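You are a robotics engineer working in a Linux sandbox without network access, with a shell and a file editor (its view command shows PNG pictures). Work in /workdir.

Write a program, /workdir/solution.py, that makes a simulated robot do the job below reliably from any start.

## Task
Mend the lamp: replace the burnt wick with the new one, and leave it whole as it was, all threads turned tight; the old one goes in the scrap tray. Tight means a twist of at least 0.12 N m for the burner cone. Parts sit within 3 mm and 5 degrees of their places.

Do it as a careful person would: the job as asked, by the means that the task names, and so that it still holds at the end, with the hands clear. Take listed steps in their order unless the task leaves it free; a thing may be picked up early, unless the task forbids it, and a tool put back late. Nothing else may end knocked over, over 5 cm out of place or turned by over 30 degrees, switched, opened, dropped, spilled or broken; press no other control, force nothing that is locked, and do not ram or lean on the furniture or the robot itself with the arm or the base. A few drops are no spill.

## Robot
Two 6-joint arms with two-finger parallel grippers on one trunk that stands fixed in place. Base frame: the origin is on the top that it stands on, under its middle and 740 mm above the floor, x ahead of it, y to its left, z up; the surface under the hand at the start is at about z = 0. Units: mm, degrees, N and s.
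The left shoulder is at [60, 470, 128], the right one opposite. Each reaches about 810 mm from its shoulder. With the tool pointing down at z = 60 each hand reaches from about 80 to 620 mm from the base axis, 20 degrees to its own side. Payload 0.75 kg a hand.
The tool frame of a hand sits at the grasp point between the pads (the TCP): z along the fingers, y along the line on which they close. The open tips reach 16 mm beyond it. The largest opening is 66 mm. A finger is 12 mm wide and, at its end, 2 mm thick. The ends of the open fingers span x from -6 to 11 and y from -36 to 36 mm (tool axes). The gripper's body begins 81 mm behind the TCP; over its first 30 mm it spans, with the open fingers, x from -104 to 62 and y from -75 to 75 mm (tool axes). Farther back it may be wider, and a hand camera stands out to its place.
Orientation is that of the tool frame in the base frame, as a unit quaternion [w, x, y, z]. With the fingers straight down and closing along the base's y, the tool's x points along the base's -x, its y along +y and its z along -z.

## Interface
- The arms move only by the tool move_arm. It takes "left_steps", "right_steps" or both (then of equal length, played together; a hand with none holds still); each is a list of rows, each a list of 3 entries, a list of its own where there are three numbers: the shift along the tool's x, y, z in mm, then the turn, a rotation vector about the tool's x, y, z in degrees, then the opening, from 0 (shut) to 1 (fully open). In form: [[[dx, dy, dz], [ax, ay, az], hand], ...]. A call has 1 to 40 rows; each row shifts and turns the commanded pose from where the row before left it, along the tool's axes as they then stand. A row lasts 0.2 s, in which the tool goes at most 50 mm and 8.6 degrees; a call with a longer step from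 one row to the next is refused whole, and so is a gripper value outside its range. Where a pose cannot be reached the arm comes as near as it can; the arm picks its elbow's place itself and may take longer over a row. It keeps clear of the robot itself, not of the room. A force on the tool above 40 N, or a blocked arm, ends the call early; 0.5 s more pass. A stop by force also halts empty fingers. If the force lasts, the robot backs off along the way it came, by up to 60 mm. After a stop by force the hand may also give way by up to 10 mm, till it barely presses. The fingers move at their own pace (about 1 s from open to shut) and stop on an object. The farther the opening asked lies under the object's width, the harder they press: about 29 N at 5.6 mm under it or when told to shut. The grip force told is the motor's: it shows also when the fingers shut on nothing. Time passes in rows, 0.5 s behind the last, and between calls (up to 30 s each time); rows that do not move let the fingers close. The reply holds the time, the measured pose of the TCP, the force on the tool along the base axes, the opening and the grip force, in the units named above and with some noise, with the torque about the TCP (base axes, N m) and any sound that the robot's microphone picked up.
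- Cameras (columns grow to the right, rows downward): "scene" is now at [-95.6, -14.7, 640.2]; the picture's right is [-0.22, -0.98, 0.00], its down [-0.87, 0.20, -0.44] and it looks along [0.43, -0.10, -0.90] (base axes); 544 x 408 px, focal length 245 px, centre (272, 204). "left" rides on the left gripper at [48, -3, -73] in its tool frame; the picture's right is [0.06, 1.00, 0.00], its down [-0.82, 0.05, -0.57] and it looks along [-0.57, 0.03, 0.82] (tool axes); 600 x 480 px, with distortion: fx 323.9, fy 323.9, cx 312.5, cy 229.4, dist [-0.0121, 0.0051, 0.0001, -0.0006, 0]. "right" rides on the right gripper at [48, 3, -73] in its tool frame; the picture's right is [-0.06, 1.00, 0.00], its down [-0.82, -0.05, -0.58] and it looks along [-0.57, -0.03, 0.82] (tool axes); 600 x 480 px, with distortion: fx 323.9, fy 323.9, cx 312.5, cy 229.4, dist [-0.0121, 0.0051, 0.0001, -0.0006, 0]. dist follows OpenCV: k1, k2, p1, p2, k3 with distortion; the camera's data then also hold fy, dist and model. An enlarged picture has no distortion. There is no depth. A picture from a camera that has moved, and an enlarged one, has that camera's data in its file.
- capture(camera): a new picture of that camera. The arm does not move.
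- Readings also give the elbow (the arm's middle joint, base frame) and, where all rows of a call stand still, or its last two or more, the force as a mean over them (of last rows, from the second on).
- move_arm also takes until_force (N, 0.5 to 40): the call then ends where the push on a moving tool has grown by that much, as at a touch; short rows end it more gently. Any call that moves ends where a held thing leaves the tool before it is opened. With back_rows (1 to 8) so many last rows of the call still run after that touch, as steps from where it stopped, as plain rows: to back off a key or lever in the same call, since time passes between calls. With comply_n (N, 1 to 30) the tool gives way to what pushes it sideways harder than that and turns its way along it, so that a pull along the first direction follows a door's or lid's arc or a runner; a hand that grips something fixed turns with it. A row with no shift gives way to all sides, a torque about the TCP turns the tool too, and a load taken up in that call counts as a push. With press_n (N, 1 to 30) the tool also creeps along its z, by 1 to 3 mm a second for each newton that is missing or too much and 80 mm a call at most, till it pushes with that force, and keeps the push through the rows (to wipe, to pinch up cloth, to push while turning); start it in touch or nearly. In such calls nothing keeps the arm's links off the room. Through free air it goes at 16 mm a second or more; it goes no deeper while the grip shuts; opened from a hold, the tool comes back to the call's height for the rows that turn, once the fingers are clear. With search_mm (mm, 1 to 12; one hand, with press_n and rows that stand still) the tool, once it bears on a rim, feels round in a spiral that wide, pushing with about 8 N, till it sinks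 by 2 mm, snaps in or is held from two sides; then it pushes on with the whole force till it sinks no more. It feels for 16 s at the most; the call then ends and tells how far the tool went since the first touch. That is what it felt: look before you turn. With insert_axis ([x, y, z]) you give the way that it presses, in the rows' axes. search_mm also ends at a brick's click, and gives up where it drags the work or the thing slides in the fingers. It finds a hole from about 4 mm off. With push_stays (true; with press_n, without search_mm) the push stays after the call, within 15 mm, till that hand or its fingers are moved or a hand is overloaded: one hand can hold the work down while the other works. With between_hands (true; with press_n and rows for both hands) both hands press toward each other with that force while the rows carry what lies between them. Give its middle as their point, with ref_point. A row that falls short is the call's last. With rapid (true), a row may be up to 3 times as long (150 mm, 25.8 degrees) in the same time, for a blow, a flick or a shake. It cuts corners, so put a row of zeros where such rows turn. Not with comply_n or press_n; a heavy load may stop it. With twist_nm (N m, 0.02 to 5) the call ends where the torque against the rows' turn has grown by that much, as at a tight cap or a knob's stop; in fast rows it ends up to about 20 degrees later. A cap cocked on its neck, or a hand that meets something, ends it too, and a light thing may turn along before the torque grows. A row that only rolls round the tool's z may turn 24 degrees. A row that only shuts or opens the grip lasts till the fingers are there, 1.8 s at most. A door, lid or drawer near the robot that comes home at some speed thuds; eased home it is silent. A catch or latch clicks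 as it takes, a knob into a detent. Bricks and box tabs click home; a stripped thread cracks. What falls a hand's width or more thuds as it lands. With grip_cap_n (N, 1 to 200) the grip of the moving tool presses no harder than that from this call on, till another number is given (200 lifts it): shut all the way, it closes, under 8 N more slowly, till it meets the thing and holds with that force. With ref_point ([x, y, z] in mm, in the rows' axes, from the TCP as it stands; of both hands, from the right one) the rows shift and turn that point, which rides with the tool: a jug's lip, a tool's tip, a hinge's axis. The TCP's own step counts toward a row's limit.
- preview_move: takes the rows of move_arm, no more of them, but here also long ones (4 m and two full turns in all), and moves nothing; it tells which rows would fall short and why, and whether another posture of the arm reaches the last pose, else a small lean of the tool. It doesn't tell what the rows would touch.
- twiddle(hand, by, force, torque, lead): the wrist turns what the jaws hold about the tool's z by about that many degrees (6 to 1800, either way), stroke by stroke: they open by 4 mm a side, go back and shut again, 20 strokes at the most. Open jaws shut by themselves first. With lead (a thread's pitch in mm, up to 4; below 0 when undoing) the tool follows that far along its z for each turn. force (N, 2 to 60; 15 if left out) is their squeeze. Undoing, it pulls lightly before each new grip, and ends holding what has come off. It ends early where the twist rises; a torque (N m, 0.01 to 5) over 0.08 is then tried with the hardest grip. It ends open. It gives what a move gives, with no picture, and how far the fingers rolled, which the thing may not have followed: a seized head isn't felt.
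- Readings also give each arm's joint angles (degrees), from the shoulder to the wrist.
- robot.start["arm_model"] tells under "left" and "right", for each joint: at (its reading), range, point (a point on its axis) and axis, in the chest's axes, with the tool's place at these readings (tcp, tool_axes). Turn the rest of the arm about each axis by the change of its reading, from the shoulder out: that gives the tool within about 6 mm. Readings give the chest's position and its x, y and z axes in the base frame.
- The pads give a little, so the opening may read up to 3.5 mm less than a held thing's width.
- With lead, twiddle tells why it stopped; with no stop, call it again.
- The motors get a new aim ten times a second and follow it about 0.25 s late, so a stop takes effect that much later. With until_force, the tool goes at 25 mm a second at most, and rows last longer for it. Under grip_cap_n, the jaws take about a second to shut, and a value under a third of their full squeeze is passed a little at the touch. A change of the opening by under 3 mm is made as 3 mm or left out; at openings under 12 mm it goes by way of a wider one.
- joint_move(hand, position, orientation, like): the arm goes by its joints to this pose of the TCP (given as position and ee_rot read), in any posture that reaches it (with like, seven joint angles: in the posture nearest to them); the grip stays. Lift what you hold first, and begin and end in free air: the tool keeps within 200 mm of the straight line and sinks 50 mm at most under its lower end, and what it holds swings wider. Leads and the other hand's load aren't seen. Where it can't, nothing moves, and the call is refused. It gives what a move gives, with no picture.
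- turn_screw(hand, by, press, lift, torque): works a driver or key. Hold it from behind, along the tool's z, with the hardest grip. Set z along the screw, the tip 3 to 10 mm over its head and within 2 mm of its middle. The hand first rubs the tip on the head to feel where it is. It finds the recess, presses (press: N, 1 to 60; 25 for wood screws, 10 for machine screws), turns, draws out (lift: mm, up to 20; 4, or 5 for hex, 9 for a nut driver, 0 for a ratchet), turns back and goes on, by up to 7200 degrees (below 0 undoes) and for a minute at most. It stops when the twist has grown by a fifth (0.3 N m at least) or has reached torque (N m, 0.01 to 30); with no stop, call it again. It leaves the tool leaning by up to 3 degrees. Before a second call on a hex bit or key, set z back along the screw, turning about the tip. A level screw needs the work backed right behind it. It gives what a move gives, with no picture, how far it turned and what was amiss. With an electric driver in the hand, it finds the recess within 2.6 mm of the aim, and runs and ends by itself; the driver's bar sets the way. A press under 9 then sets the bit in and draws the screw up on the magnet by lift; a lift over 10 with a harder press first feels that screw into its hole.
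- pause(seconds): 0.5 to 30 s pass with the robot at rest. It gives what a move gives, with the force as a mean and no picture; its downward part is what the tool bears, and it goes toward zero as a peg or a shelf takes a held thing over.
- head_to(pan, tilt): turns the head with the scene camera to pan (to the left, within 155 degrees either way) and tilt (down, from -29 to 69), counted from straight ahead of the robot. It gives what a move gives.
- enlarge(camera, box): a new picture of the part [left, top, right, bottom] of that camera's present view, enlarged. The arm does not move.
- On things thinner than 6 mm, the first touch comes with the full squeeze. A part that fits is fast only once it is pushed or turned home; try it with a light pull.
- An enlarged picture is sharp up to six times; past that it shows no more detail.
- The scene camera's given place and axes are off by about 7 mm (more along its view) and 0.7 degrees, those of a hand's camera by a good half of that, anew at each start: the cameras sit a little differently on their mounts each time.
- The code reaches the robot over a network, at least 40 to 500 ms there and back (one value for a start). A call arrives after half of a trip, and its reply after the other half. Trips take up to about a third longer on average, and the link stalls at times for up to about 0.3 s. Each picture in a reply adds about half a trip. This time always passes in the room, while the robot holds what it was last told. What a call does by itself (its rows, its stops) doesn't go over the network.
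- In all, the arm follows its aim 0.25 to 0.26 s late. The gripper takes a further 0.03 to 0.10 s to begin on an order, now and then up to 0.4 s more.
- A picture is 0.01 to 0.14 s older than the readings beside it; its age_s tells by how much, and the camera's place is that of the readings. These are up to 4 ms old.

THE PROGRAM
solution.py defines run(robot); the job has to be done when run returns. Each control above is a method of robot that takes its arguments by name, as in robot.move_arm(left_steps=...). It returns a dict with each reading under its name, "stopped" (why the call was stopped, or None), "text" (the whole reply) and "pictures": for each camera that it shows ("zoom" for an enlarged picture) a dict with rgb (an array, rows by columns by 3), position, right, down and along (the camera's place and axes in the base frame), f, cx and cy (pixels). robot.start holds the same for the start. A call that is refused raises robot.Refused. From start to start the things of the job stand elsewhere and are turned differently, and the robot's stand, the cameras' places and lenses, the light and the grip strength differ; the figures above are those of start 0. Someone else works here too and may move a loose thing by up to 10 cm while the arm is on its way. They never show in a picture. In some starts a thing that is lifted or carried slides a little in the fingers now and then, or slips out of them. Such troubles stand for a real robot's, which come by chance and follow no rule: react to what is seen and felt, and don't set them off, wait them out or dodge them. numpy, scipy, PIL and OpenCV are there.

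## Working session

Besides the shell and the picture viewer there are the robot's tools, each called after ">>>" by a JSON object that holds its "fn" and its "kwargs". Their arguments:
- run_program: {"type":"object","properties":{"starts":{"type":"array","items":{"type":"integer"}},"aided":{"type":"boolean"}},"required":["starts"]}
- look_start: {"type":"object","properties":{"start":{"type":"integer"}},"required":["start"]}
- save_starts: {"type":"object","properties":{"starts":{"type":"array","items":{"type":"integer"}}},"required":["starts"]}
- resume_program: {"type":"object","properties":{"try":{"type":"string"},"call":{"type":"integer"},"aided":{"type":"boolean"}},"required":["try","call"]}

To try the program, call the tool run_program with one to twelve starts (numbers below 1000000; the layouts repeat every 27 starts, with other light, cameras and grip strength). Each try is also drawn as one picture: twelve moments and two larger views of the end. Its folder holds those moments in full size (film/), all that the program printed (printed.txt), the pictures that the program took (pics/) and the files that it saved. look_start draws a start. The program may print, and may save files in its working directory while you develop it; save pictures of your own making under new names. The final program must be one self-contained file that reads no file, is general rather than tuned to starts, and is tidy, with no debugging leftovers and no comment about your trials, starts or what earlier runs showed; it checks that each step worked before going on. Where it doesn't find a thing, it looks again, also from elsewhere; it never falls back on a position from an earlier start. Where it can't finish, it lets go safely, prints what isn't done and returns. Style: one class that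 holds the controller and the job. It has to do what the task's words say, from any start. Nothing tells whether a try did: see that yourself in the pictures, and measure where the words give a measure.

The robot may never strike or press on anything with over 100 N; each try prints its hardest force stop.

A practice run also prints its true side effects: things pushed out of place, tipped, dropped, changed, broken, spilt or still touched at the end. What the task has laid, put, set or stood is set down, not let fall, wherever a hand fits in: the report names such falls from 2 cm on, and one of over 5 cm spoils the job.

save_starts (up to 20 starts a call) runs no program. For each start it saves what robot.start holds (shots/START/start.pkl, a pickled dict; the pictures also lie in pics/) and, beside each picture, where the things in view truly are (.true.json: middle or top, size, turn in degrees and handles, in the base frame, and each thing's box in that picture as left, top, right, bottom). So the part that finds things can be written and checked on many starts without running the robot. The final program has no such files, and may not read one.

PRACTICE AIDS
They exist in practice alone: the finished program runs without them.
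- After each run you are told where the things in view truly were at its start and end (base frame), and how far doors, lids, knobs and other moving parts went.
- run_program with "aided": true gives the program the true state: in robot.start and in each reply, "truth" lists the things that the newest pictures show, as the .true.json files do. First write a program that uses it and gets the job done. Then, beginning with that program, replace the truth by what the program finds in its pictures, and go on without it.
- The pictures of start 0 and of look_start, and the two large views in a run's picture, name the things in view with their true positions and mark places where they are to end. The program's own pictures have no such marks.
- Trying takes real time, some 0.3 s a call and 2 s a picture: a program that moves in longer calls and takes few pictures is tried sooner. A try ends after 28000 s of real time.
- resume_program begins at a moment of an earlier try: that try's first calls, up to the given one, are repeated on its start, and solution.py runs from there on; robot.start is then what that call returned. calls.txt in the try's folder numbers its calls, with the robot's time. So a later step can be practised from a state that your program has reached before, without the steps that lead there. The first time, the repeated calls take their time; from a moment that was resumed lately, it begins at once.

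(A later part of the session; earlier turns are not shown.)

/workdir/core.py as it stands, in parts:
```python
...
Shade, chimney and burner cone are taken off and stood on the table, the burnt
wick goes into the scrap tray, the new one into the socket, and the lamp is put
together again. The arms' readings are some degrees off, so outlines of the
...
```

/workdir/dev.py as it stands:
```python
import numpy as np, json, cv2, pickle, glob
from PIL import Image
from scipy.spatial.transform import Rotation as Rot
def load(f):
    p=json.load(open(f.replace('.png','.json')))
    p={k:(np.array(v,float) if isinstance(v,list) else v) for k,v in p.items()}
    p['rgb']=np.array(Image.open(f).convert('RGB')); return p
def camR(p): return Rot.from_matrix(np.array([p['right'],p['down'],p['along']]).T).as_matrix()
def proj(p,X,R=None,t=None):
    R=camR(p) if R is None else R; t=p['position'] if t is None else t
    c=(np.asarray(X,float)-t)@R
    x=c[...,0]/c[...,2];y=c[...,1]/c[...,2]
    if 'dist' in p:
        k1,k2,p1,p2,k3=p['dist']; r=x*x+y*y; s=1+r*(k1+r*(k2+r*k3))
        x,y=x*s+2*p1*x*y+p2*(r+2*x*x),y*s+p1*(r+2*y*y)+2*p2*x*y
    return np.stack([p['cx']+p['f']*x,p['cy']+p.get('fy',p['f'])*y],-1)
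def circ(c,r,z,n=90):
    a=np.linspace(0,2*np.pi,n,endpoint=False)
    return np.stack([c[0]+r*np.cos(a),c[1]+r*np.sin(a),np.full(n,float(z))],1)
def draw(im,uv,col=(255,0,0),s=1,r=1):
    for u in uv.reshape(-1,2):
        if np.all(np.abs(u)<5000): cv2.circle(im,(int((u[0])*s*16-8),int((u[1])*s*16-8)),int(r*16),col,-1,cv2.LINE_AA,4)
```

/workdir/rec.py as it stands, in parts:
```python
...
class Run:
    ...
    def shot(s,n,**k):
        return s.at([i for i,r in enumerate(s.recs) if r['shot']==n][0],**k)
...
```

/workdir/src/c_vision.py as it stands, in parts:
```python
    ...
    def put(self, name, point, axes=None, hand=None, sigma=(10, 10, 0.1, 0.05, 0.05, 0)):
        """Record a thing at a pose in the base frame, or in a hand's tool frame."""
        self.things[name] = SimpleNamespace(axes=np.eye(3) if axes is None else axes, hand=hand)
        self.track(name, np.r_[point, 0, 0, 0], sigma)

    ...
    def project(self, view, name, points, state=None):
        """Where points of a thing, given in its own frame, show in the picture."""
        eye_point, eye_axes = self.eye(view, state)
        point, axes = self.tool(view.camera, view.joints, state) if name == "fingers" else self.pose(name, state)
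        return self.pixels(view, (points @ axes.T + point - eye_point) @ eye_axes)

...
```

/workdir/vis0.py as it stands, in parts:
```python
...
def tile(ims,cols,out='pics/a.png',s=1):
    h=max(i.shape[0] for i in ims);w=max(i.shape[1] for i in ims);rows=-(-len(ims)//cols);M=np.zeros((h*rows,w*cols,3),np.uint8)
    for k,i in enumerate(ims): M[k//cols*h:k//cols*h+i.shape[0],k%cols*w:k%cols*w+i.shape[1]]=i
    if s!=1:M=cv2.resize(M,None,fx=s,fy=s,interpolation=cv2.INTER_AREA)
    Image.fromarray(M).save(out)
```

View /workdir/pics/a.png

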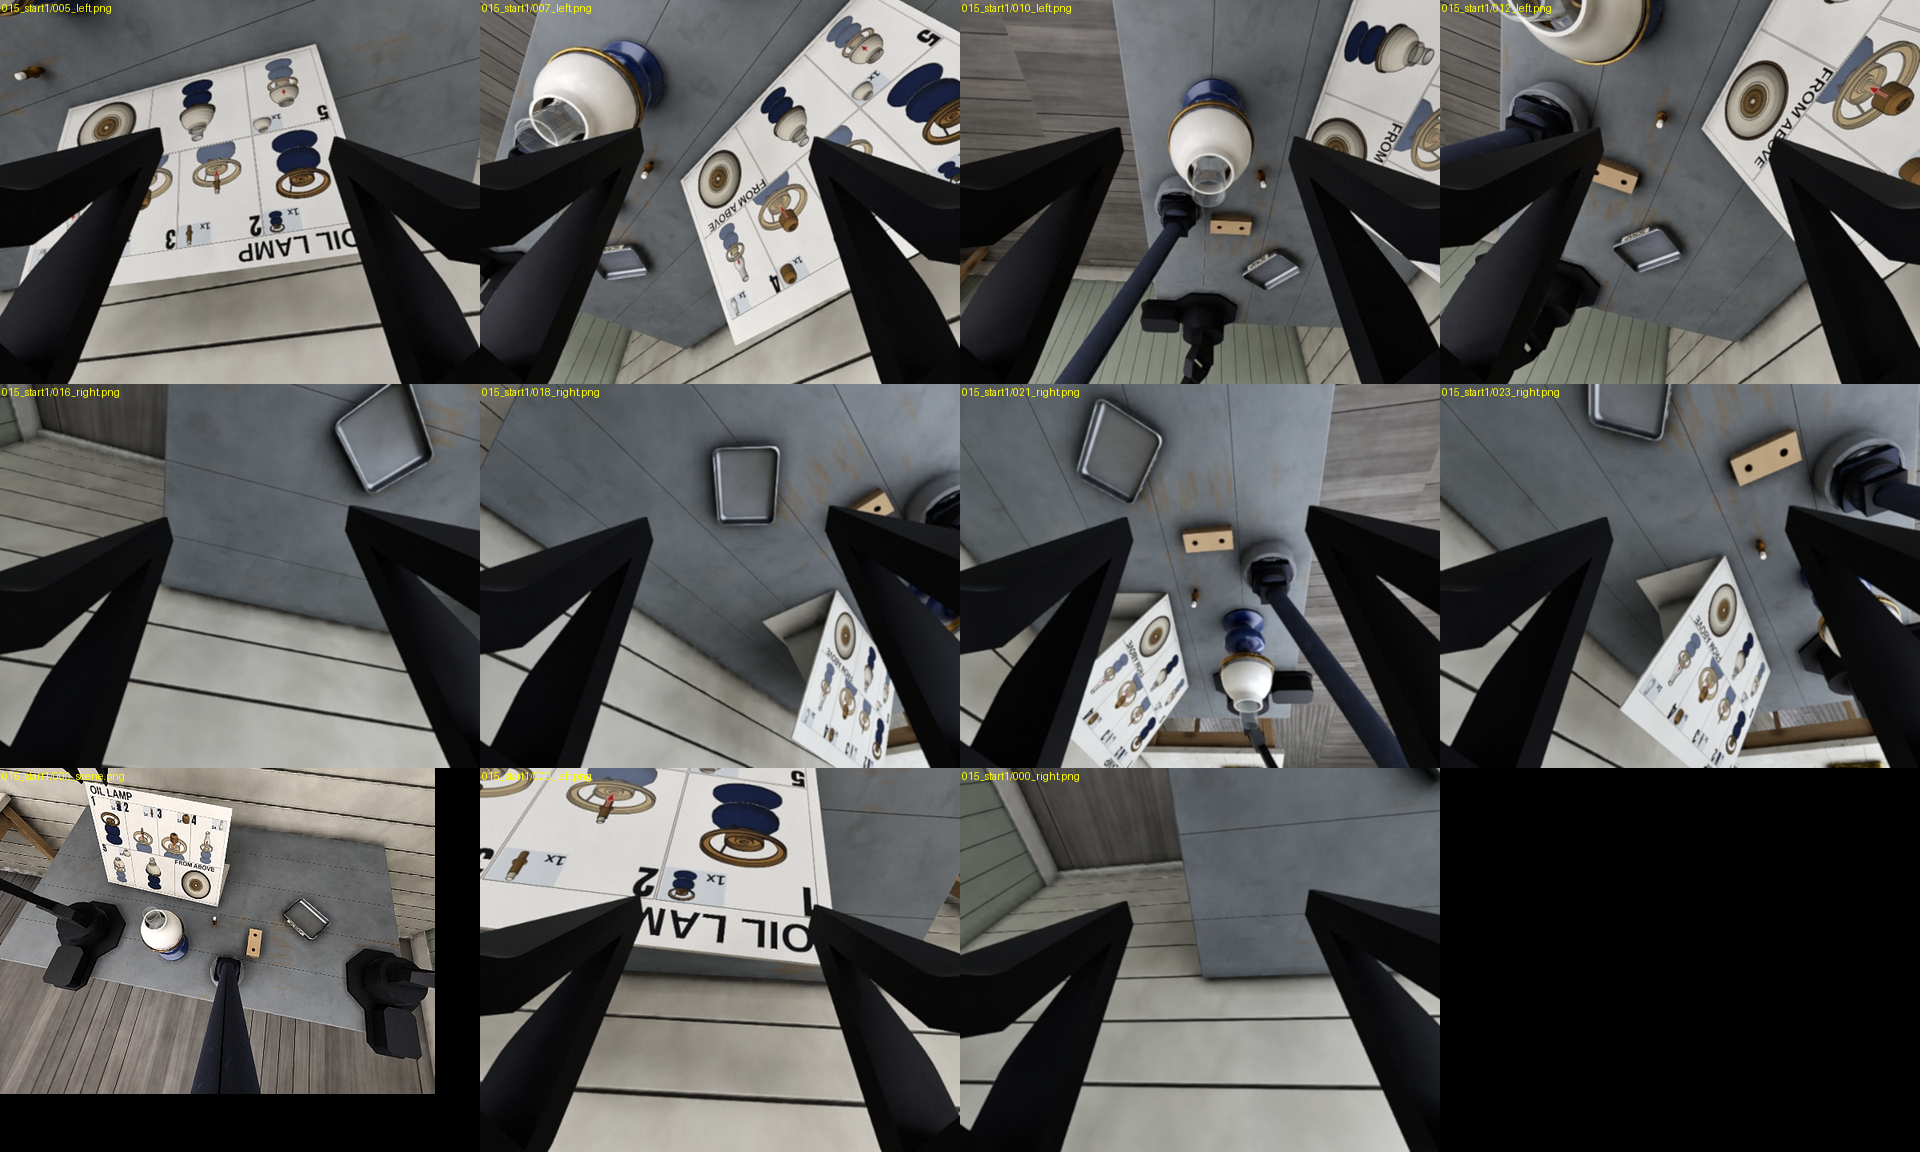

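View /workdir/pics/b.png

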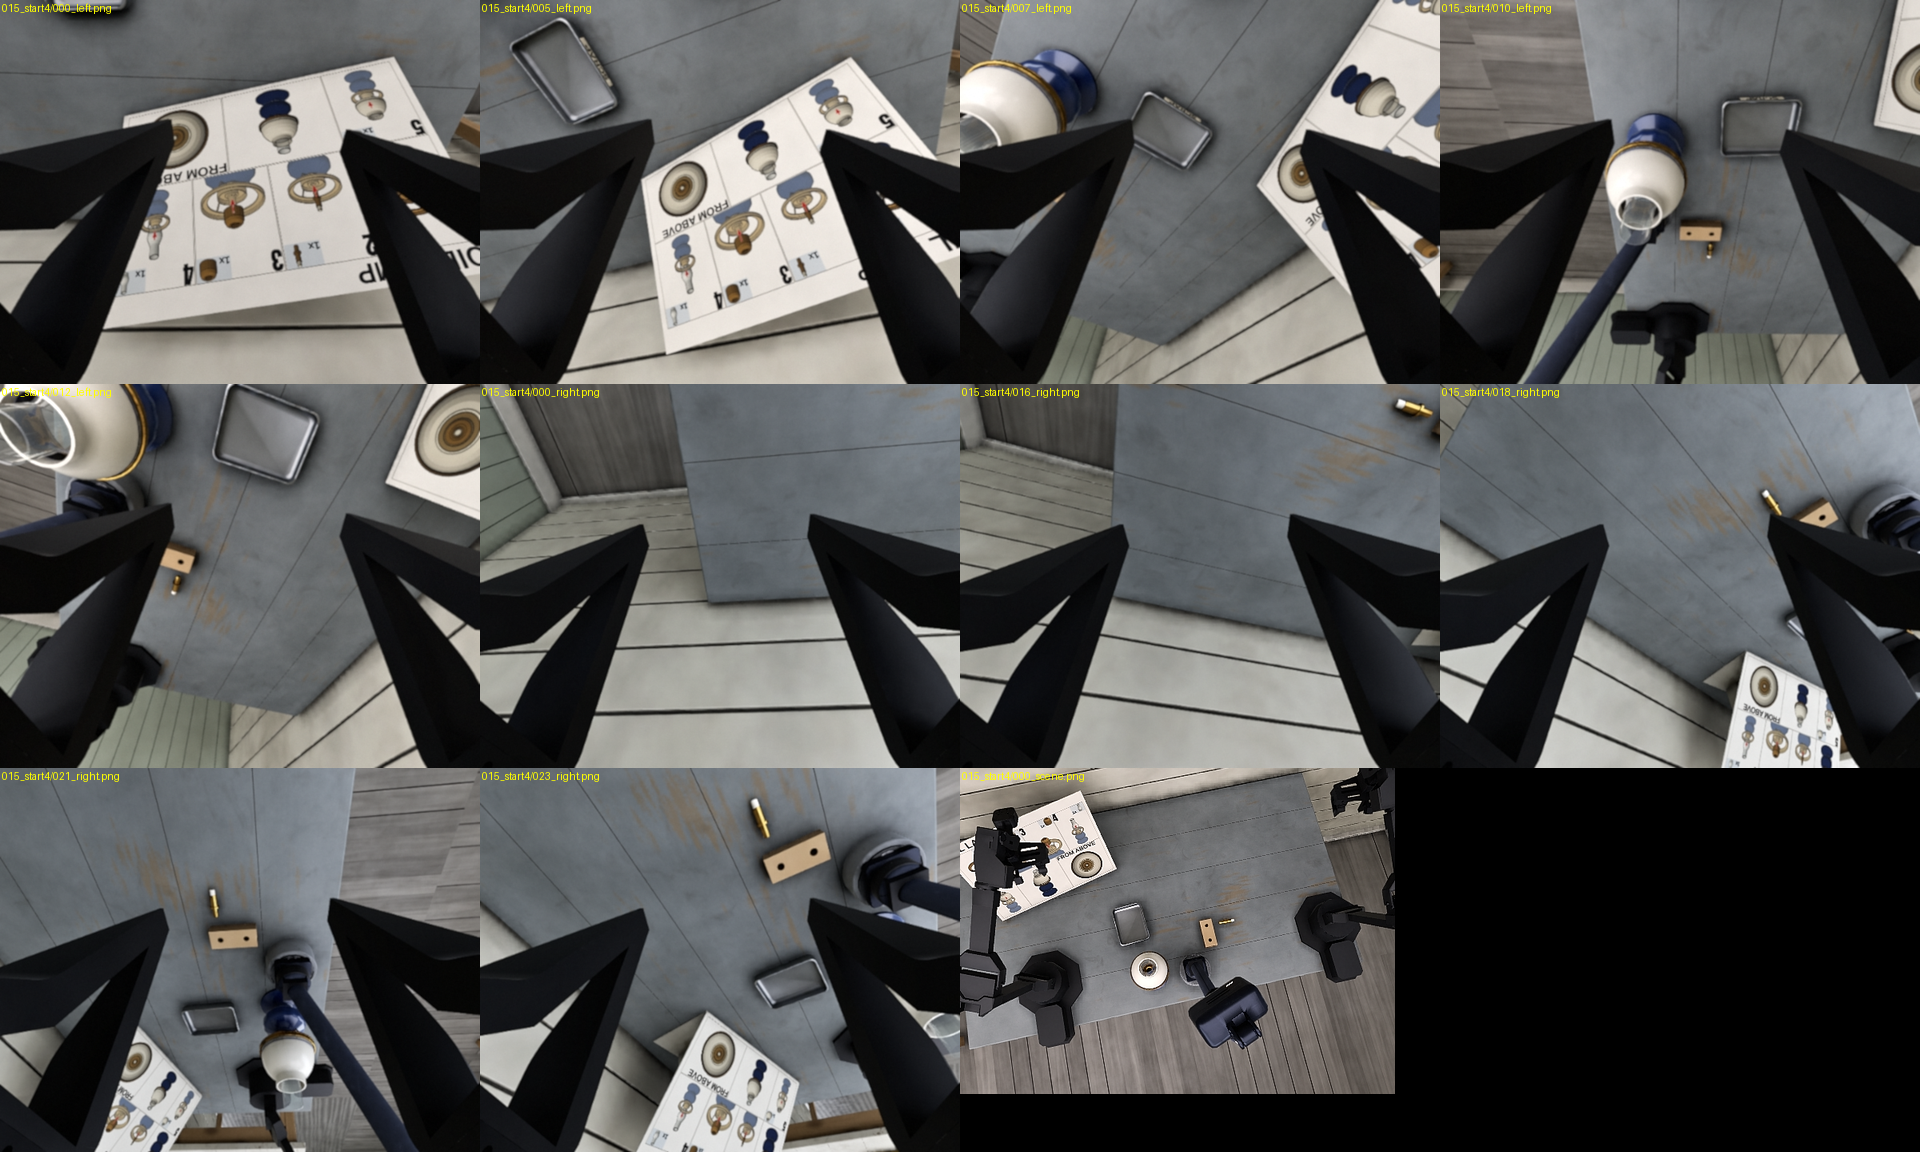

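```bash
cd /workdir && cat > t2.py <<'E'
from rec import *
ims=[]
for s in (1,4,6,8,9,10,11,13,15,20,23,24):
    R=Run(f'015_start{s}')
    for n in (3,7):
        m,v,r=R.shot(n); T=r['truth']['scrap tray']
        m.put('t',np.array(T['top'],float))
        c=m.project(v,'t',np.zeros((1,3)))[0]
        im=cv2.getRectSubPix(v.rgb,(160,160),(float(c[0]),float(c[1])))
        ims.append(cv2.resize(im,None,fx=2,fy=2,interpolation=cv2.INTER_CUBIC))
tile(ims,6)
E
python3 t2.py
```

```text
Traceback (most recent call last):
  File "/workdir/t2.py", line 7, in <module>
    m.put('t',np.array(T['top'],float))
                       ~^^^^^^^
KeyError: 'top'
```

View /workdir/pics/a.png

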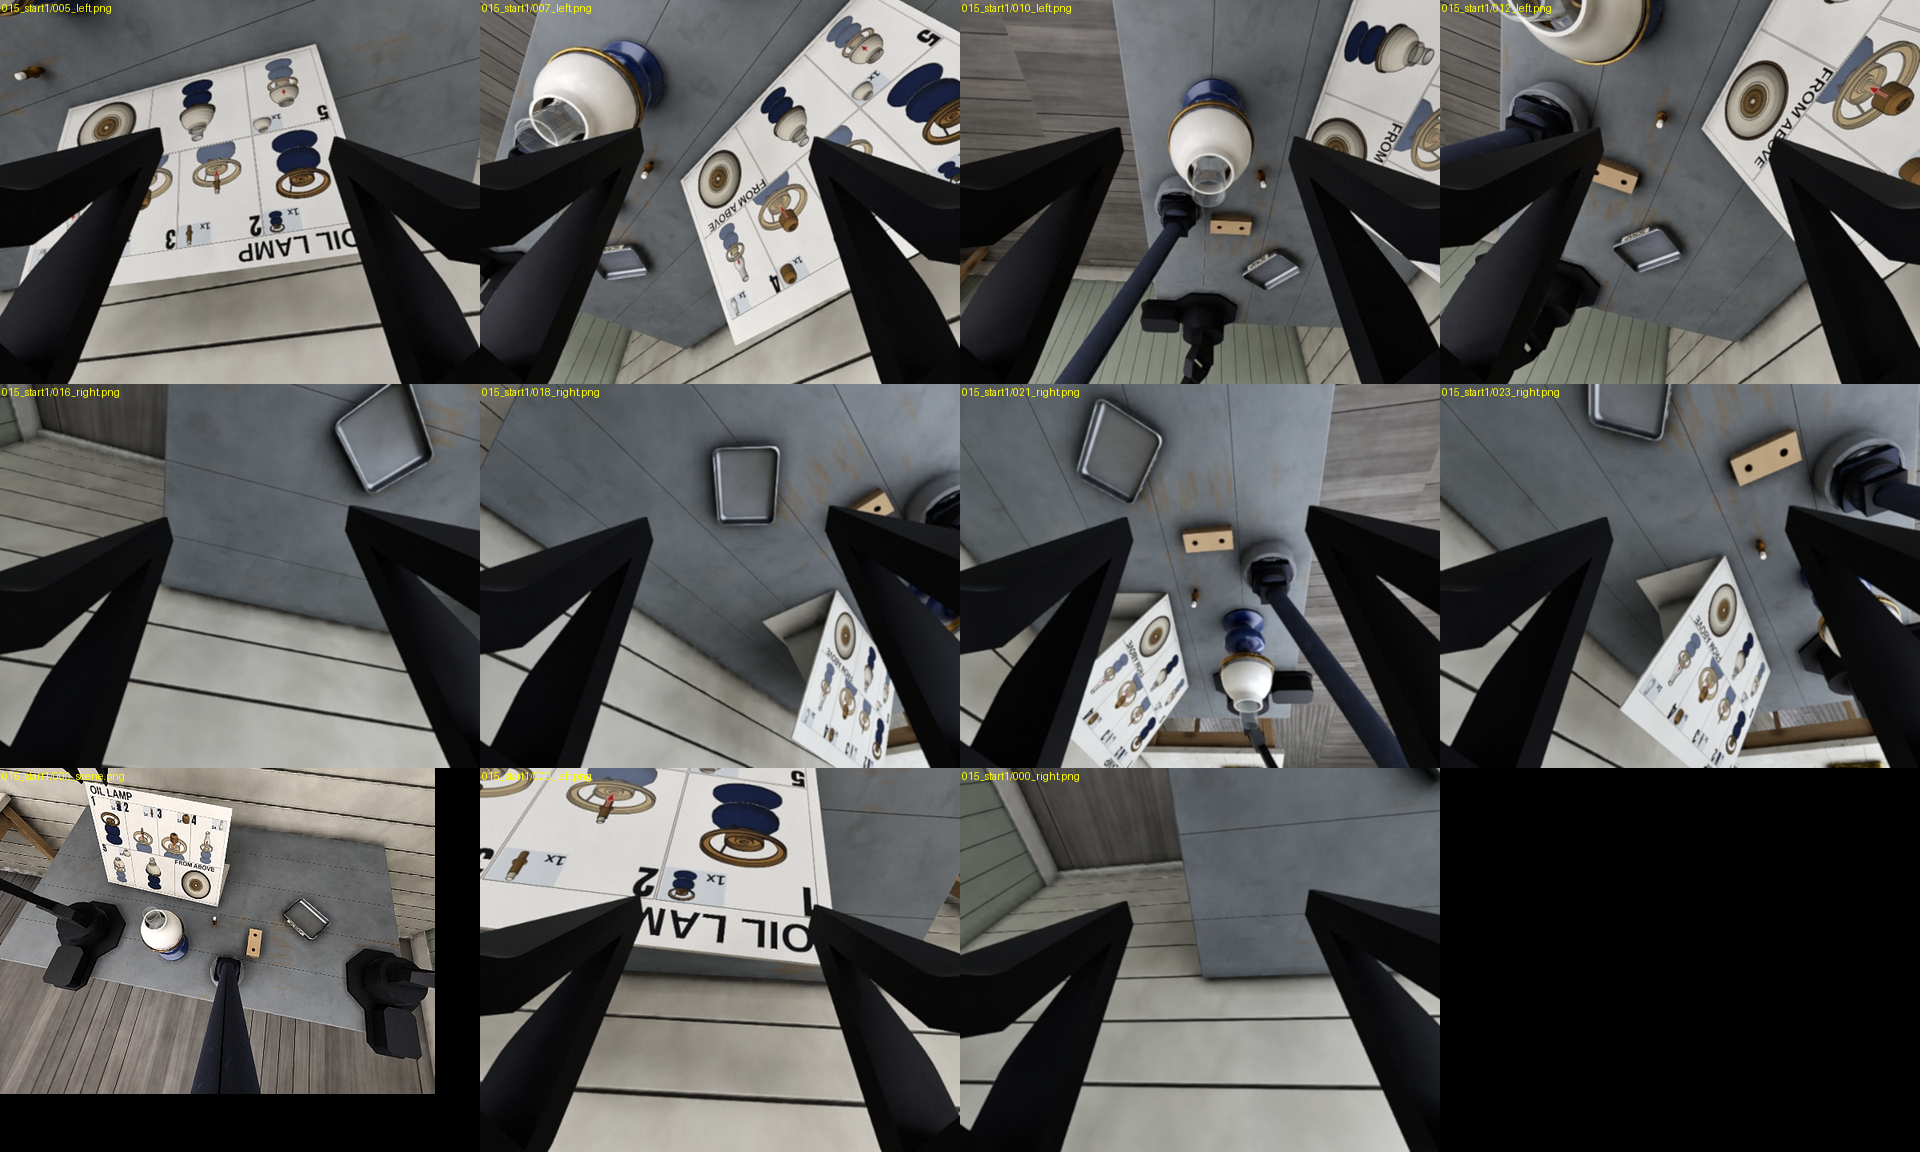

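```bash
cd /workdir && sed -i "s/np.array(T\['top'\],float)/np.array(T.get('top',T.get('centre')),float)/" t2.py && python3 t2.py && python3 - <<'E'
from rec import *
R=Run('015_start1')
for x in R.L['log']:
    for t in x[2].get('truth') or []:
        if 'scrap' in t['name']: print(t)
E
```

```text
{'name': 'scrap tray', 'top': [231.0, -233.0, 4.0], 'size': [124.0, 94.0], 'yaw': -129.0}
{'name': 'scrap tray', 'centre': [231.0, -233.0, 11.0], 'size': [130.0, 100.0, 22.0], 'yaw': -129.0, 'tilt': 0, 'foot_top_z': [0.0, 22.0]}
{'name': 'scrap tray', 'top': [231.0, -233.0, 4.0], 'size': [124.0, 94.0], 'yaw': -129.0}
{'name': 'scrap tray', 'centre': [231.0, -233.0, 11.0], 'size': [130.0, 100.0, 22.0], 'yaw': -129.0, 'tilt': 0, 'foot_top_z': [0.0, 22.0]}
{'name': 'scrap tray', 'top': [231.0, -233.0, 4.0], 'size': [124.0, 94.0], 'yaw': -129.0}
{'name': 'scrap tray', 'centre': [231.0, -233.0, 11.0], 'size': [130.0, 100.0, 22.0], 'yaw': -129.0, 'tilt': 0, 'foot_top_z': [0.0, 22.0]}
{'name': 'scrap tray', 'top': [231.0, -233.0, 4.0], 'size': [124.0, 94.0], 'yaw': -129.0}
{'name': 'scrap tray', 'centre': [231.0, -233.0, 11.0], 'size': [130.0, 100.0, 22.0], 'yaw': -129.0, 'tilt': 0, 'foot_top_z': [0.0, 22.0]}
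{'name': 'scrap tray', 'top': [231.0, -233.0, 4.0], 'size': [124.0, 94.0], 'yaw': -129.0}
{'name': 'scrap tray', 'centre': [231.0, -233.0, 11.0], 'size': [130.0, 100.0, 22.0], 'yaw': -129.0, 'tilt': 0, 'foot_top_z': [0.0, 22.0]}
{'name': 'scrap tray', 'top': [231.0, -233.0, 4.0], 'size': [124.0, 94.0], 'yaw': -129.0}
{'name': 'scrap tray', 'centre': [231.0, -233.0, 11.0], 'size': [130.0, 100.0, 22.0], 'yaw': -129.0, 'tilt': 0, 'foot_top_z': [0.0, 22.0]}
{'name': 'scrap tray', 'top': [231.0, -233.0, 4.0], 'size': [124.0, 94.0], 'yaw': -129.0}
{'name': 'scrap tray', 'centre': [231.0, -233.0, 11.0], 'size': [130.0, 100.0, 22.0], 'yaw': -129.0, 'tilt': 0, 'foot_top_z': [0.0, 22.0]}
{'name': 'scrap tray', 'top': [231.0, -233.0, 4.0], 'size': [124.0, 94.0], 'yaw': -129.0}
{'name': 'scrap tray', 'centre': [231.0, -233.0, 11.0], 'size': [130.0, 100.0, 22.0], 'yaw': -129.0, 'tilt': 0, 'foot_top_z': [0.0, 22.0]}
{'name': 'scrap tray', 'top': [231.0, -233.0, 4.0], 'size': [124.0, 94.0], 'yaw': -129.0}
{'name': 'scrap tray', 'centre': [231.0, -233.0, 11.0], 'size': [130.0, 100.0, 22.0], 'yaw': -129.0, 'tilt': 0, 'foot_top_z': [0.0, 22.0]}
{'name': 'scrap tray', 'top': [231.0, -233.0, 4.0], 'size': [124.0, 94.0], 'yaw': -129.0}
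{'name': 'scrap tray', 'centre': [231.0, -233.0, 11.0], 'size': [130.0, 100.0, 22.0], 'yaw': -129.0, 'tilt': 0, 'foot_top_z': [0.0, 22.0]}
{'name': 'scrap tray', 'top': [231.0, -233.0, 4.0], 'size': [124.0, 94.0], 'yaw': -129.0}
{'name': 'scrap tray', 'centre': [231.0, -233.0, 11.0], 'size': [130.0, 100.0, 22.0], 'yaw': -129.0, 'tilt': 0, 'foot_top_z': [0.0, 22.0]}
{'name': 'scrap tray', 'top': [231.0, -233.0, 4.0], 'size': [124.0, 94.0], 'yaw': -129.0}
{'name': 'scrap tray', 'centre': [231.0, -233.0, 11.0], 'size': [130.0, 100.0, 22.0], 'yaw': -129.0, 'tilt': 0, 'foot_top_z': [0.0, 22.0]}
{'name': 'scrap tray', 'top': [231.0, -233.0, 4.0], 'size': [124.0, 94.0], 'yaw': -129.0}
{'name': 'scrap tray', 'centre': [231.0, -233.0, 11.0], 'size': [130.0, 100.0, 22.0], 'yaw': -129.0, 'tilt': 0, 'foot_top_z': [0.0, 22.0]}
{'name': 'scrap tray', 'top': [231.0, -233.0, 4.0], 'size': [124.0, 94.0], 'yaw': -129.0}
{'name': 'scrap tray', 'centre': [231.0, -233.0, 11.0], 'size': [130.0, 100.0, 22.0], 'yaw': -129.0, 'tilt': 0, 'foot_top_z': [0.0, 22.0]}
{'name': 'scrap tray', 'top': [231.0, -233.0, 4.0], 'size': [124.0, 94.0], 'yaw': -129.0}
{'name': 'scrap tray', 'centre': [231.0, -233.0, 11.0], 'size': [130.0, 100.0, 22.0], 'yaw': -129.0, 'tilt': 0, 'foot_top_z': [0.0, 22.0]}
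{'name': 'scrap tray', 'top': [231.0, -233.0, 4.0], 'size': [124.0, 94.0], 'yaw': -129.0}
{'name': 'scrap tray', 'centre': [231.0, -233.0, 11.0], 'size': [130.0, 100.0, 22.0], 'yaw': -129.0, 'tilt': 0, 'foot_top_z': [0.0, 22.0]}
{'name': 'scrap tray', 'top': [231.0, -233.0, 4.0], 'size': [124.0, 94.0], 'yaw': -129.0}
{'name': 'scrap tray', 'centre': [231.0, -233.0, 11.0], 'size': [130.0, 100.0, 22.0], 'yaw': -129.0, 'tilt': 0, 'foot_top_z': [0.0, 22.0]}
{'name': 'scrap tray', 'top': [231.0, -233.0, 4.0], 'size': [124.0, 94.0], 'yaw': -129.0}
{'name': 'scrap tray', 'centre': [231.0, -233.0, 11.0], 'size': [130.0, 100.0, 22.0], 'yaw': -129.0, 'tilt': 0, 'foot_top_z': [0.0, 22.0]}
{'name': 'scrap tray', 'top': [231.0, -233.0, 4.0], 'size': [124.0, 94.0], 'yaw': -129.0}
{'name': 'scrap tray', 'centre': [231.0, -233.0, 11.0], 'size': [130.0, 100.0, 22.0], 'yaw': -129.0, 'tilt': 0, 'foot_top_z': [0.0, 22.0]}
{'name': 'scrap tray', 'top': [231.0, -233.0, 4.0], 'size': [124.0, 94.0], 'yaw': -129.0}
{'name': 'scrap tray', 'centre': [231.0, -233.0, 11.0], 'size': [130.0, 100.0, 22.0], 'yaw': -129.0, 'tilt': 0, 'foot_top_z': [0.0, 22.0]}
{'name': 'scrap tray', 'top': [231.0, -233.0, 4.0], 'size': [124.0, 94.0], 'yaw': -129.0}
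{'name': 'scrap tray', 'centre': [231.0, -233.0, 11.0], 'size': [130.0, 100.0, 22.0], 'yaw': -129.0, 'tilt': 0, 'foot_top_z': [0.0, 22.0]}
{'name': 'scrap tray', 'top': [231.0, -233.0, 4.0], 'size': [124.0, 94.0], 'yaw': -129.0}
{'name': 'scrap tray', 'centre': [231.0, -233.0, 11.0], 'size': [130.0, 100.0, 22.0], 'yaw': -129.0, 'tilt': 0, 'foot_top_z': [0.0, 22.0]}
{'name': 'scrap tray', 'top': [231.0, -233.0, 4.0], 'size': [124.0, 94.0], 'yaw': -129.0}
{'name': 'scrap tray', 'centre': [231.0, -233.0, 11.0], 'size': [130.0, 100.0, 22.0], 'yaw': -129.0, 'tilt': 0, 'foot_top_z': [0.0, 22.0]}
{'name': 'scrap tray', 'top': [231.0, -233.0, 4.0], 'size': [124.0, 94.0], 'yaw': -129.0}
{'name': 'scrap tray', 'centre': [231.0, -233.0, 11.0], 'size': [130.0, 100.0, 22.0], 'yaw': -129.0, 'tilt': 0, 'foot_top_z': [0.0, 22.0]}
{'name': 'scrap tray', 'top': [231.0, -233.0, 4.0], 'size': [124.0, 94.0], 'yaw': -129.0}
{'name': 'scrap tray', 'centre': [231.0, -233.0, 11.0], 'size': [130.0, 100.0, 22.0], 'yaw': -129.0, 'tilt': 0, 'foot_top_z': [0.0, 22.0]}
{'name': 'scrap tray', 'top': [231.0, -233.0, 4.0], 'size': [124.0, 94.0], 'yaw': -129.0}
{'name': 'scrap tray', 'centre': [231.0, -233.0, 11.0], 'size': [130.0, 100.0, 22.0], 'yaw': -129.0, 'tilt': 0, 'foot_top_z': [0.0, 22.0]}
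{'name': 'scrap tray', 'top': [231.0, -233.0, 4.0], 'size': [124.0, 94.0], 'yaw': -129.0}
{'name': 'scrap tray', 'centre': [231.0, -233.0, 11.0], 'size': [130.0, 100.0, 22.0], 'yaw': -129.0, 'tilt': 0, 'foot_top_z': [0.0, 22.0]}
{'name': 'scrap tray', 'top': [231.0, -233.0, 4.0], 'size': [124.0, 94.0], 'yaw': -129.0}
{'name': 'scrap tray', 'centre': [231.0, -233.0, 11.0], 'size': [130.0, 100.0, 22.0], 'yaw': -129.0, 'tilt': 0, 'foot_top_z': [0.0, 22.0]}
{'name': 'scrap tray', 'top': [231.0, -233.0, 4.0], 'size': [124.0, 94.0], 'yaw': -129.0}
{'name': 'scrap tray', 'centre': [231.0, -233.0, 11.0], 'size': [130.0, 100.0, 22.0], 'yaw': -129.0, 'tilt': 0, 'foot_top_z': [0.0, 22.0]}
{'name': 'scrap tray', 'top': [231.0, -233.0, 4.0], 'size': [124.0, 94.0], 'yaw': -129.0}
{'name': 'scrap tray', 'centre': [231.0, -233.0, 11.0], 'size': [130.0, 100.0, 22.0], 'yaw': -129.0, 'tilt': 0, 'foot_top_z': [0.0, 22.0]}
{'name': 'scrap tray', 'top': [231.0, -233.0, 4.0], 'size': [124.0, 94.0], 'yaw': -129.0}
{'name': 'scrap tray', 'centre': [231.0, -233.0, 11.0], 'size': [130.0, 100.0, 22.0], 'yaw': -129.0, 'tilt': 0, 'foot_top_z': [0.0, 22.0]}
{'name': 'scrap tray', 'top': [231.0, -233.0, 4.0], 'size': [124.0, 94.0], 'yaw': -129.0}
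{'name': 'scrap tray', 'centre': [231.0, -233.0, 11.0], 'size': [130.0, 100.0, 22.0], 'yaw': -129.0, 'tilt': 0, 'foot_top_z': [0.0, 22.0]}
{'name': 'scrap tray', 'top': [231.0, -233.0, 4.0], 'size': [124.0, 94.0], 'yaw': -129.0}
{'name': 'scrap tray', 'centre': [231.0, -233.0, 11.0], 'size': [130.0, 100.0, 22.0], 'yaw': -129.0, 'tilt': 0, 'foot_top_z': [0.0, 22.0]}
{'name': 'scrap tray', 'top': [231.0, -233.0, 4.0], 'size': [124.0, 94.0], 'yaw': -129.0}
{'name': 'scrap tray', 'centre': [231.0, -233.0, 11.0], 'size': [130.0, 100.0, 22.0], 'yaw': -129.0, 'tilt': 0, 'foot_top_z': [0.0, 22.0]}
{'name': 'scrap tray', 'top': [231.0, -233.0, 4.0], 'size': [124.0, 94.0], 'yaw': -129.0}
{'name': 'scrap tray', 'centre': [231.0, -233.0, 11.0], 'size': [130.0, 100.0, 22.0], 'yaw': -129.0, 'tilt': 0, 'foot_top_z': [0.0, 22.0]}
{'name': 'scrap tray', 'top': [231.0, -233.0, 4.0], 'size': [124.0, 94.0], 'yaw': -129.0}
{'name': 'scrap tray', 'centre': [231.0, -233.0, 11.0], 'size': [130.0, 100.0, 22.0], 'yaw': -129.0, 'tilt': 0, 'foot_top_z': [0.0, 22.0]}
{'name': 'scrap tray', 'top': [231.0, -233.0, 4.0], 'size': [124.0, 94.0], 'yaw': -129.0}
{'name': 'scrap tray', 'centre': [231.0, -233.0, 11.0], 'size': [130.0, 100.0, 22.0], 'yaw': -129.0, 'tilt': 0, 'foot_top_z': [0.0, 22.0]}
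{'name': 'scrap tray', 'top': [231.0, -233.0, 4.0], 'size': [124.0, 94.0], 'yaw': -129.0}
{'name': 'scrap tray', 'centre': [231.0, -233.0, 11.0], 'size': [130.0, 100.0, 22.0], 'yaw': -129.0, 'tilt': 0, 'foot_top_z': [0.0, 22.0]}
{'name': 'scrap tray', 'top': [231.0, -233.0, 4.0], 'size': [124.0, 94.0], 'yaw': -129.0}
{'name': 'scrap tray', 'centre': [231.0, -233.0, 11.0], 'size': [130.0, 100.0, 22.0], 'yaw': -129.0, 'tilt': 0, 'foot_top_z': [0.0, 22.0]}
{'name': 'scrap tray', 'top': [231.0, -233.0, 4.0], 'size': [124.0, 94.0], 'yaw': -129.0}
{'name': 'scrap tray', 'centre': [231.0, -233.0, 11.0], 'size': [130.0, 100.0, 22.0], 'yaw': -129.0, 'tilt': 0, 'foot_top_z': [0.0, 22.0]}
{'name': 'scrap tray', 'top': [231.0, -233.0, 4.0], 'size': [124.0, 94.0], 'yaw': -129.0}
{'name': 'scrap tray', 'centre': [231.0, -233.0, 11.0], 'size': [130.0, 100.0, 22.0], 'yaw': -129.0, 'tilt': 0, 'foot_top_z': [0.0, 22.0]}
{'name': 'scrap tray', 'top': [231.0, -233.0, 4.0], 'size': [124.0, 94.0], 'yaw': -129.0}
{'name': 'scrap tray', 'centre': [231.0, -233.0, 11.0], 'size': [130.0, 100.0, 22.0], 'yaw': -129.0, 'tilt': 0, 'foot_top_z': [0.0, 22.0]}
{'name': 'scrap tray', 'top': [231.0, -233.0, 4.0], 'size': [124.0, 94.0], 'yaw': -129.0}
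{'name': 'scrap tray', 'centre': [231.0, -233.0, 11.0], 'size': [130.0, 100.0, 22.0], 'yaw': -129.0, 'tilt': 0, 'foot_top_z': [0.0, 22.0]}
{'name': 'scrap tray', 'top': [231.0, -233.0, 4.0], 'size': [124.0, 94.0], 'yaw': -129.0}
{'name': 'scrap tray', 'centre': [231.0, -233.0, 11.0], 'size': [130.0, 100.0, 22.0], 'yaw': -129.0, 'tilt': 0, 'foot_top_z': [0.0, 22.0]}
{'name': 'scrap tray', 'top': [231.0, -233.0, 4.0], 'size': [124.0, 94.0], 'yaw': -129.0}
{'name': 'scrap tray', 'centre': [231.0, -233.0, 11.0], 'size': [130.0, 100.0, 22.0], 'yaw': -129.0, 'tilt': 0, 'foot_top_z': [0.0, 22.0]}
{'name': 'scrap tray', 'top': [231.0, -233.0, 4.0], 'size': [124.0, 94.0], 'yaw': -129.0}
{'name': 'scrap tray', 'centre': [231.0, -233.0, 11.0], 'size': [130.0, 100.0, 22.0], 'yaw': -129.0, 'tilt': 0, 'foot_top_z': [0.0, 22.0]}
{'name': 'scrap tray', 'top': [231.0, -233.0, 4.0], 'size': [124.0, 94.0], 'yaw': -129.0}
{'name': 'scrap tray', 'centre': [231.0, -233.0, 11.0], 'size': [130.0, 100.0, 22.0], 'yaw': -129.0, 'tilt': 0, 'foot_top_z': [0.0, 22.0]}
{'name': 'scrap tray', 'top': [231.0, -233.0, 4.0], 'size': [124.0, 94.0], 'yaw': -129.0}
{'name': 'scrap tray', 'centre': [231.0, -233.0, 11.0], 'size': [130.0, 100.0, 22.0], 'yaw': -129.0, 'tilt': 0, 'foot_top_z': [0.0, 22.0]}
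{'name': 'scrap tray', 'top': [231.0, -233.0, 4.0], 'size': [124.0, 94.0], 'yaw': -129.0}
{'name': 'scrap tray', 'centre': [231.0, -233.0, 11.0], 'size': [130.0, 100.0, 22.0], 'yaw': -129.0, 'tilt': 0, 'foot_top_z': [0.0, 22.0]}
{'name': 'scrap tray', 'top': [231.0, -233.0, 4.0], 'size': [124.0, 94.0], 'yaw': -129.0}
{'name': 'scrap tray', 'centre': [231.0, -233.0, 11.0], 'size': [130.0, 100.0, 22.0], 'yaw': -129.0, 'tilt': 0, 'foot_top_z': [0.0, 22.0]}
{'name': 'scrap tray', 'top': [231.0, -233.0, 4.0], 'size': [124.0, 94.0], 'yaw': -129.0}
{'name': 'scrap tray', 'centre': [231.0, -233.0, 11.0], 'size': [130.0, 100.0, 22.0], 'yaw': -129.0, 'tilt': 0, 'foot_top_z': [0.0, 22.0]}
{'name': 'scrap tray', 'top': [231.0, -233.0, 4.0], 'size': [124.0, 94.0], 'yaw': -129.0}
{'name': 'scrap tray', 'centre': [231.0, -233.0, 11.0], 'size': [130.0, 100.0, 22.0], 'yaw': -129.0, 'tilt': 0, 'foot_top_z': [0.0, 22.0]}
{'name': 'scrap tray', 'top': [231.0, -233.0, 4.0], 'size': [124.0, 94.0], 'yaw': -129.0}
{'name': 'scrap tray', 'centre': [231.0, -233.0, 11.0], 'size': [130.0, 100.0, 22.0], 'yaw': -129.0, 'tilt': 0, 'foot_top_z': [0.0, 22.0]}
{'name': 'scrap tray', 'top': [231.0, -233.0, 4.0], 'size': [124.0, 94.0], 'yaw': -129.0}
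{'name': 'scrap tray', 'centre': [231.0, -233.0, 11.0], 'size': [130.0, 100.0, 22.0], 'yaw': -129.0, 'tilt': 0, 'foot_top_z': [0.0, 22.0]}
{'name': 'scrap tray', 'top': [231.0, -233.0, 4.0], 'size': [124.0, 94.0], 'yaw': -129.0}
{'name': 'scrap tray', 'centre': [231.0, -233.0, 11.0], 'size': [130.0, 100.0, 22.0], 'yaw': -129.0, 'tilt': 0, 'foot_top_z': [0.0, 22.0]}
{'name': 'scrap tray', 'top': [231.0, -233.0, 4.0], 'size': [124.0, 94.0], 'yaw': -129.0}
{'name': 'scrap tray', 'centre': [231.0, -233.0, 11.0], 'size': [130.0, 100.0, 22.0], 'yaw': -129.0, 'tilt': 0, 'foot_top_z': [0.0, 22.0]}
{'name': 'scrap tray', 'top': [231.0, -233.0, 4.0], 'size': [124.0, 94.0], 'yaw': -129.0}
{'name': 'scrap tray', 'centre': [231.0, -233.0, 11.0], 'size': [130.0, 100.0, 22.0], 'yaw': -129.0, 'tilt': 0, 'foot_top_z': [0.0, 22.0]}
{'name': 'scrap tray', 'top': [231.0, -233.0, 4.0], 'size': [124.0, 94.0], 'yaw': -129.0}
{'name': 'scrap tray', 'centre': [231.0, -233.0, 11.0], 'size': [130.0, 100.0, 22.0], 'yaw': -129.0, 'tilt': 0, 'foot_top_z': [0.0, 22.0]}
{'name': 'scrap tray', 'top': [231.0, -233.0, 4.0], 'size': [124.0, 94.0], 'yaw': -129.0}
{'name': 'scrap tray', 'centre': [231.0, -233.0, 11.0], 'size': [130.0, 100.0, 22.0], 'yaw': -129.0, 'tilt': 0, 'foot_top_z': [0.0, 22.0]}
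{'name': 'scrap tray', 'top': [231.0, -233.0, 4.0], 'size': [124.0, 94.0], 'yaw': -129.0}
{'name': 'scrap tray', 'centre': [231.0, -233.0, 11.0], 'size': [130.0, 100.0, 22.0], 'yaw': -129.0, 'tilt': 0, 'foot_top_z': [0.0, 22.0]}
{'name': 'scrap tray', 'top': [231.0, -233.0, 4.0], 'size': [124.0, 94.0], 'yaw': -129.0}
{'name': 'scrap tray', 'centre': [231.0, -233.0, 11.0], 'size': [130.0, 100.0, 22.0], 'yaw': -129.0, 'tilt': 0, 'foot_top_z': [0.0, 22.0]}
{'name': 'scrap tray', 'top': [231.0, -233.0, 4.0], 'size': [124.0, 94.0], 'yaw': -129.0}
{'name': 'scrap tray', 'centre': [231.0, -233.0, 11.0], 'size': [130.0, 100.0, 22.0], 'yaw': -129.0, 'tilt': 0, 'foot_top_z': [0.0, 22.0]}
{'name': 'scrap tray', 'top': [231.0, -233.0, 4.0], 'size': [124.0, 94.0], 'yaw': -129.0}
{'name': 'scrap tray', 'centre': [231.0, -233.0, 11.0], 'size': [130.0, 100.0, 22.0], 'yaw': -129.0, 'tilt': 0, 'foot_top_z': [0.0, 22.0]}
```

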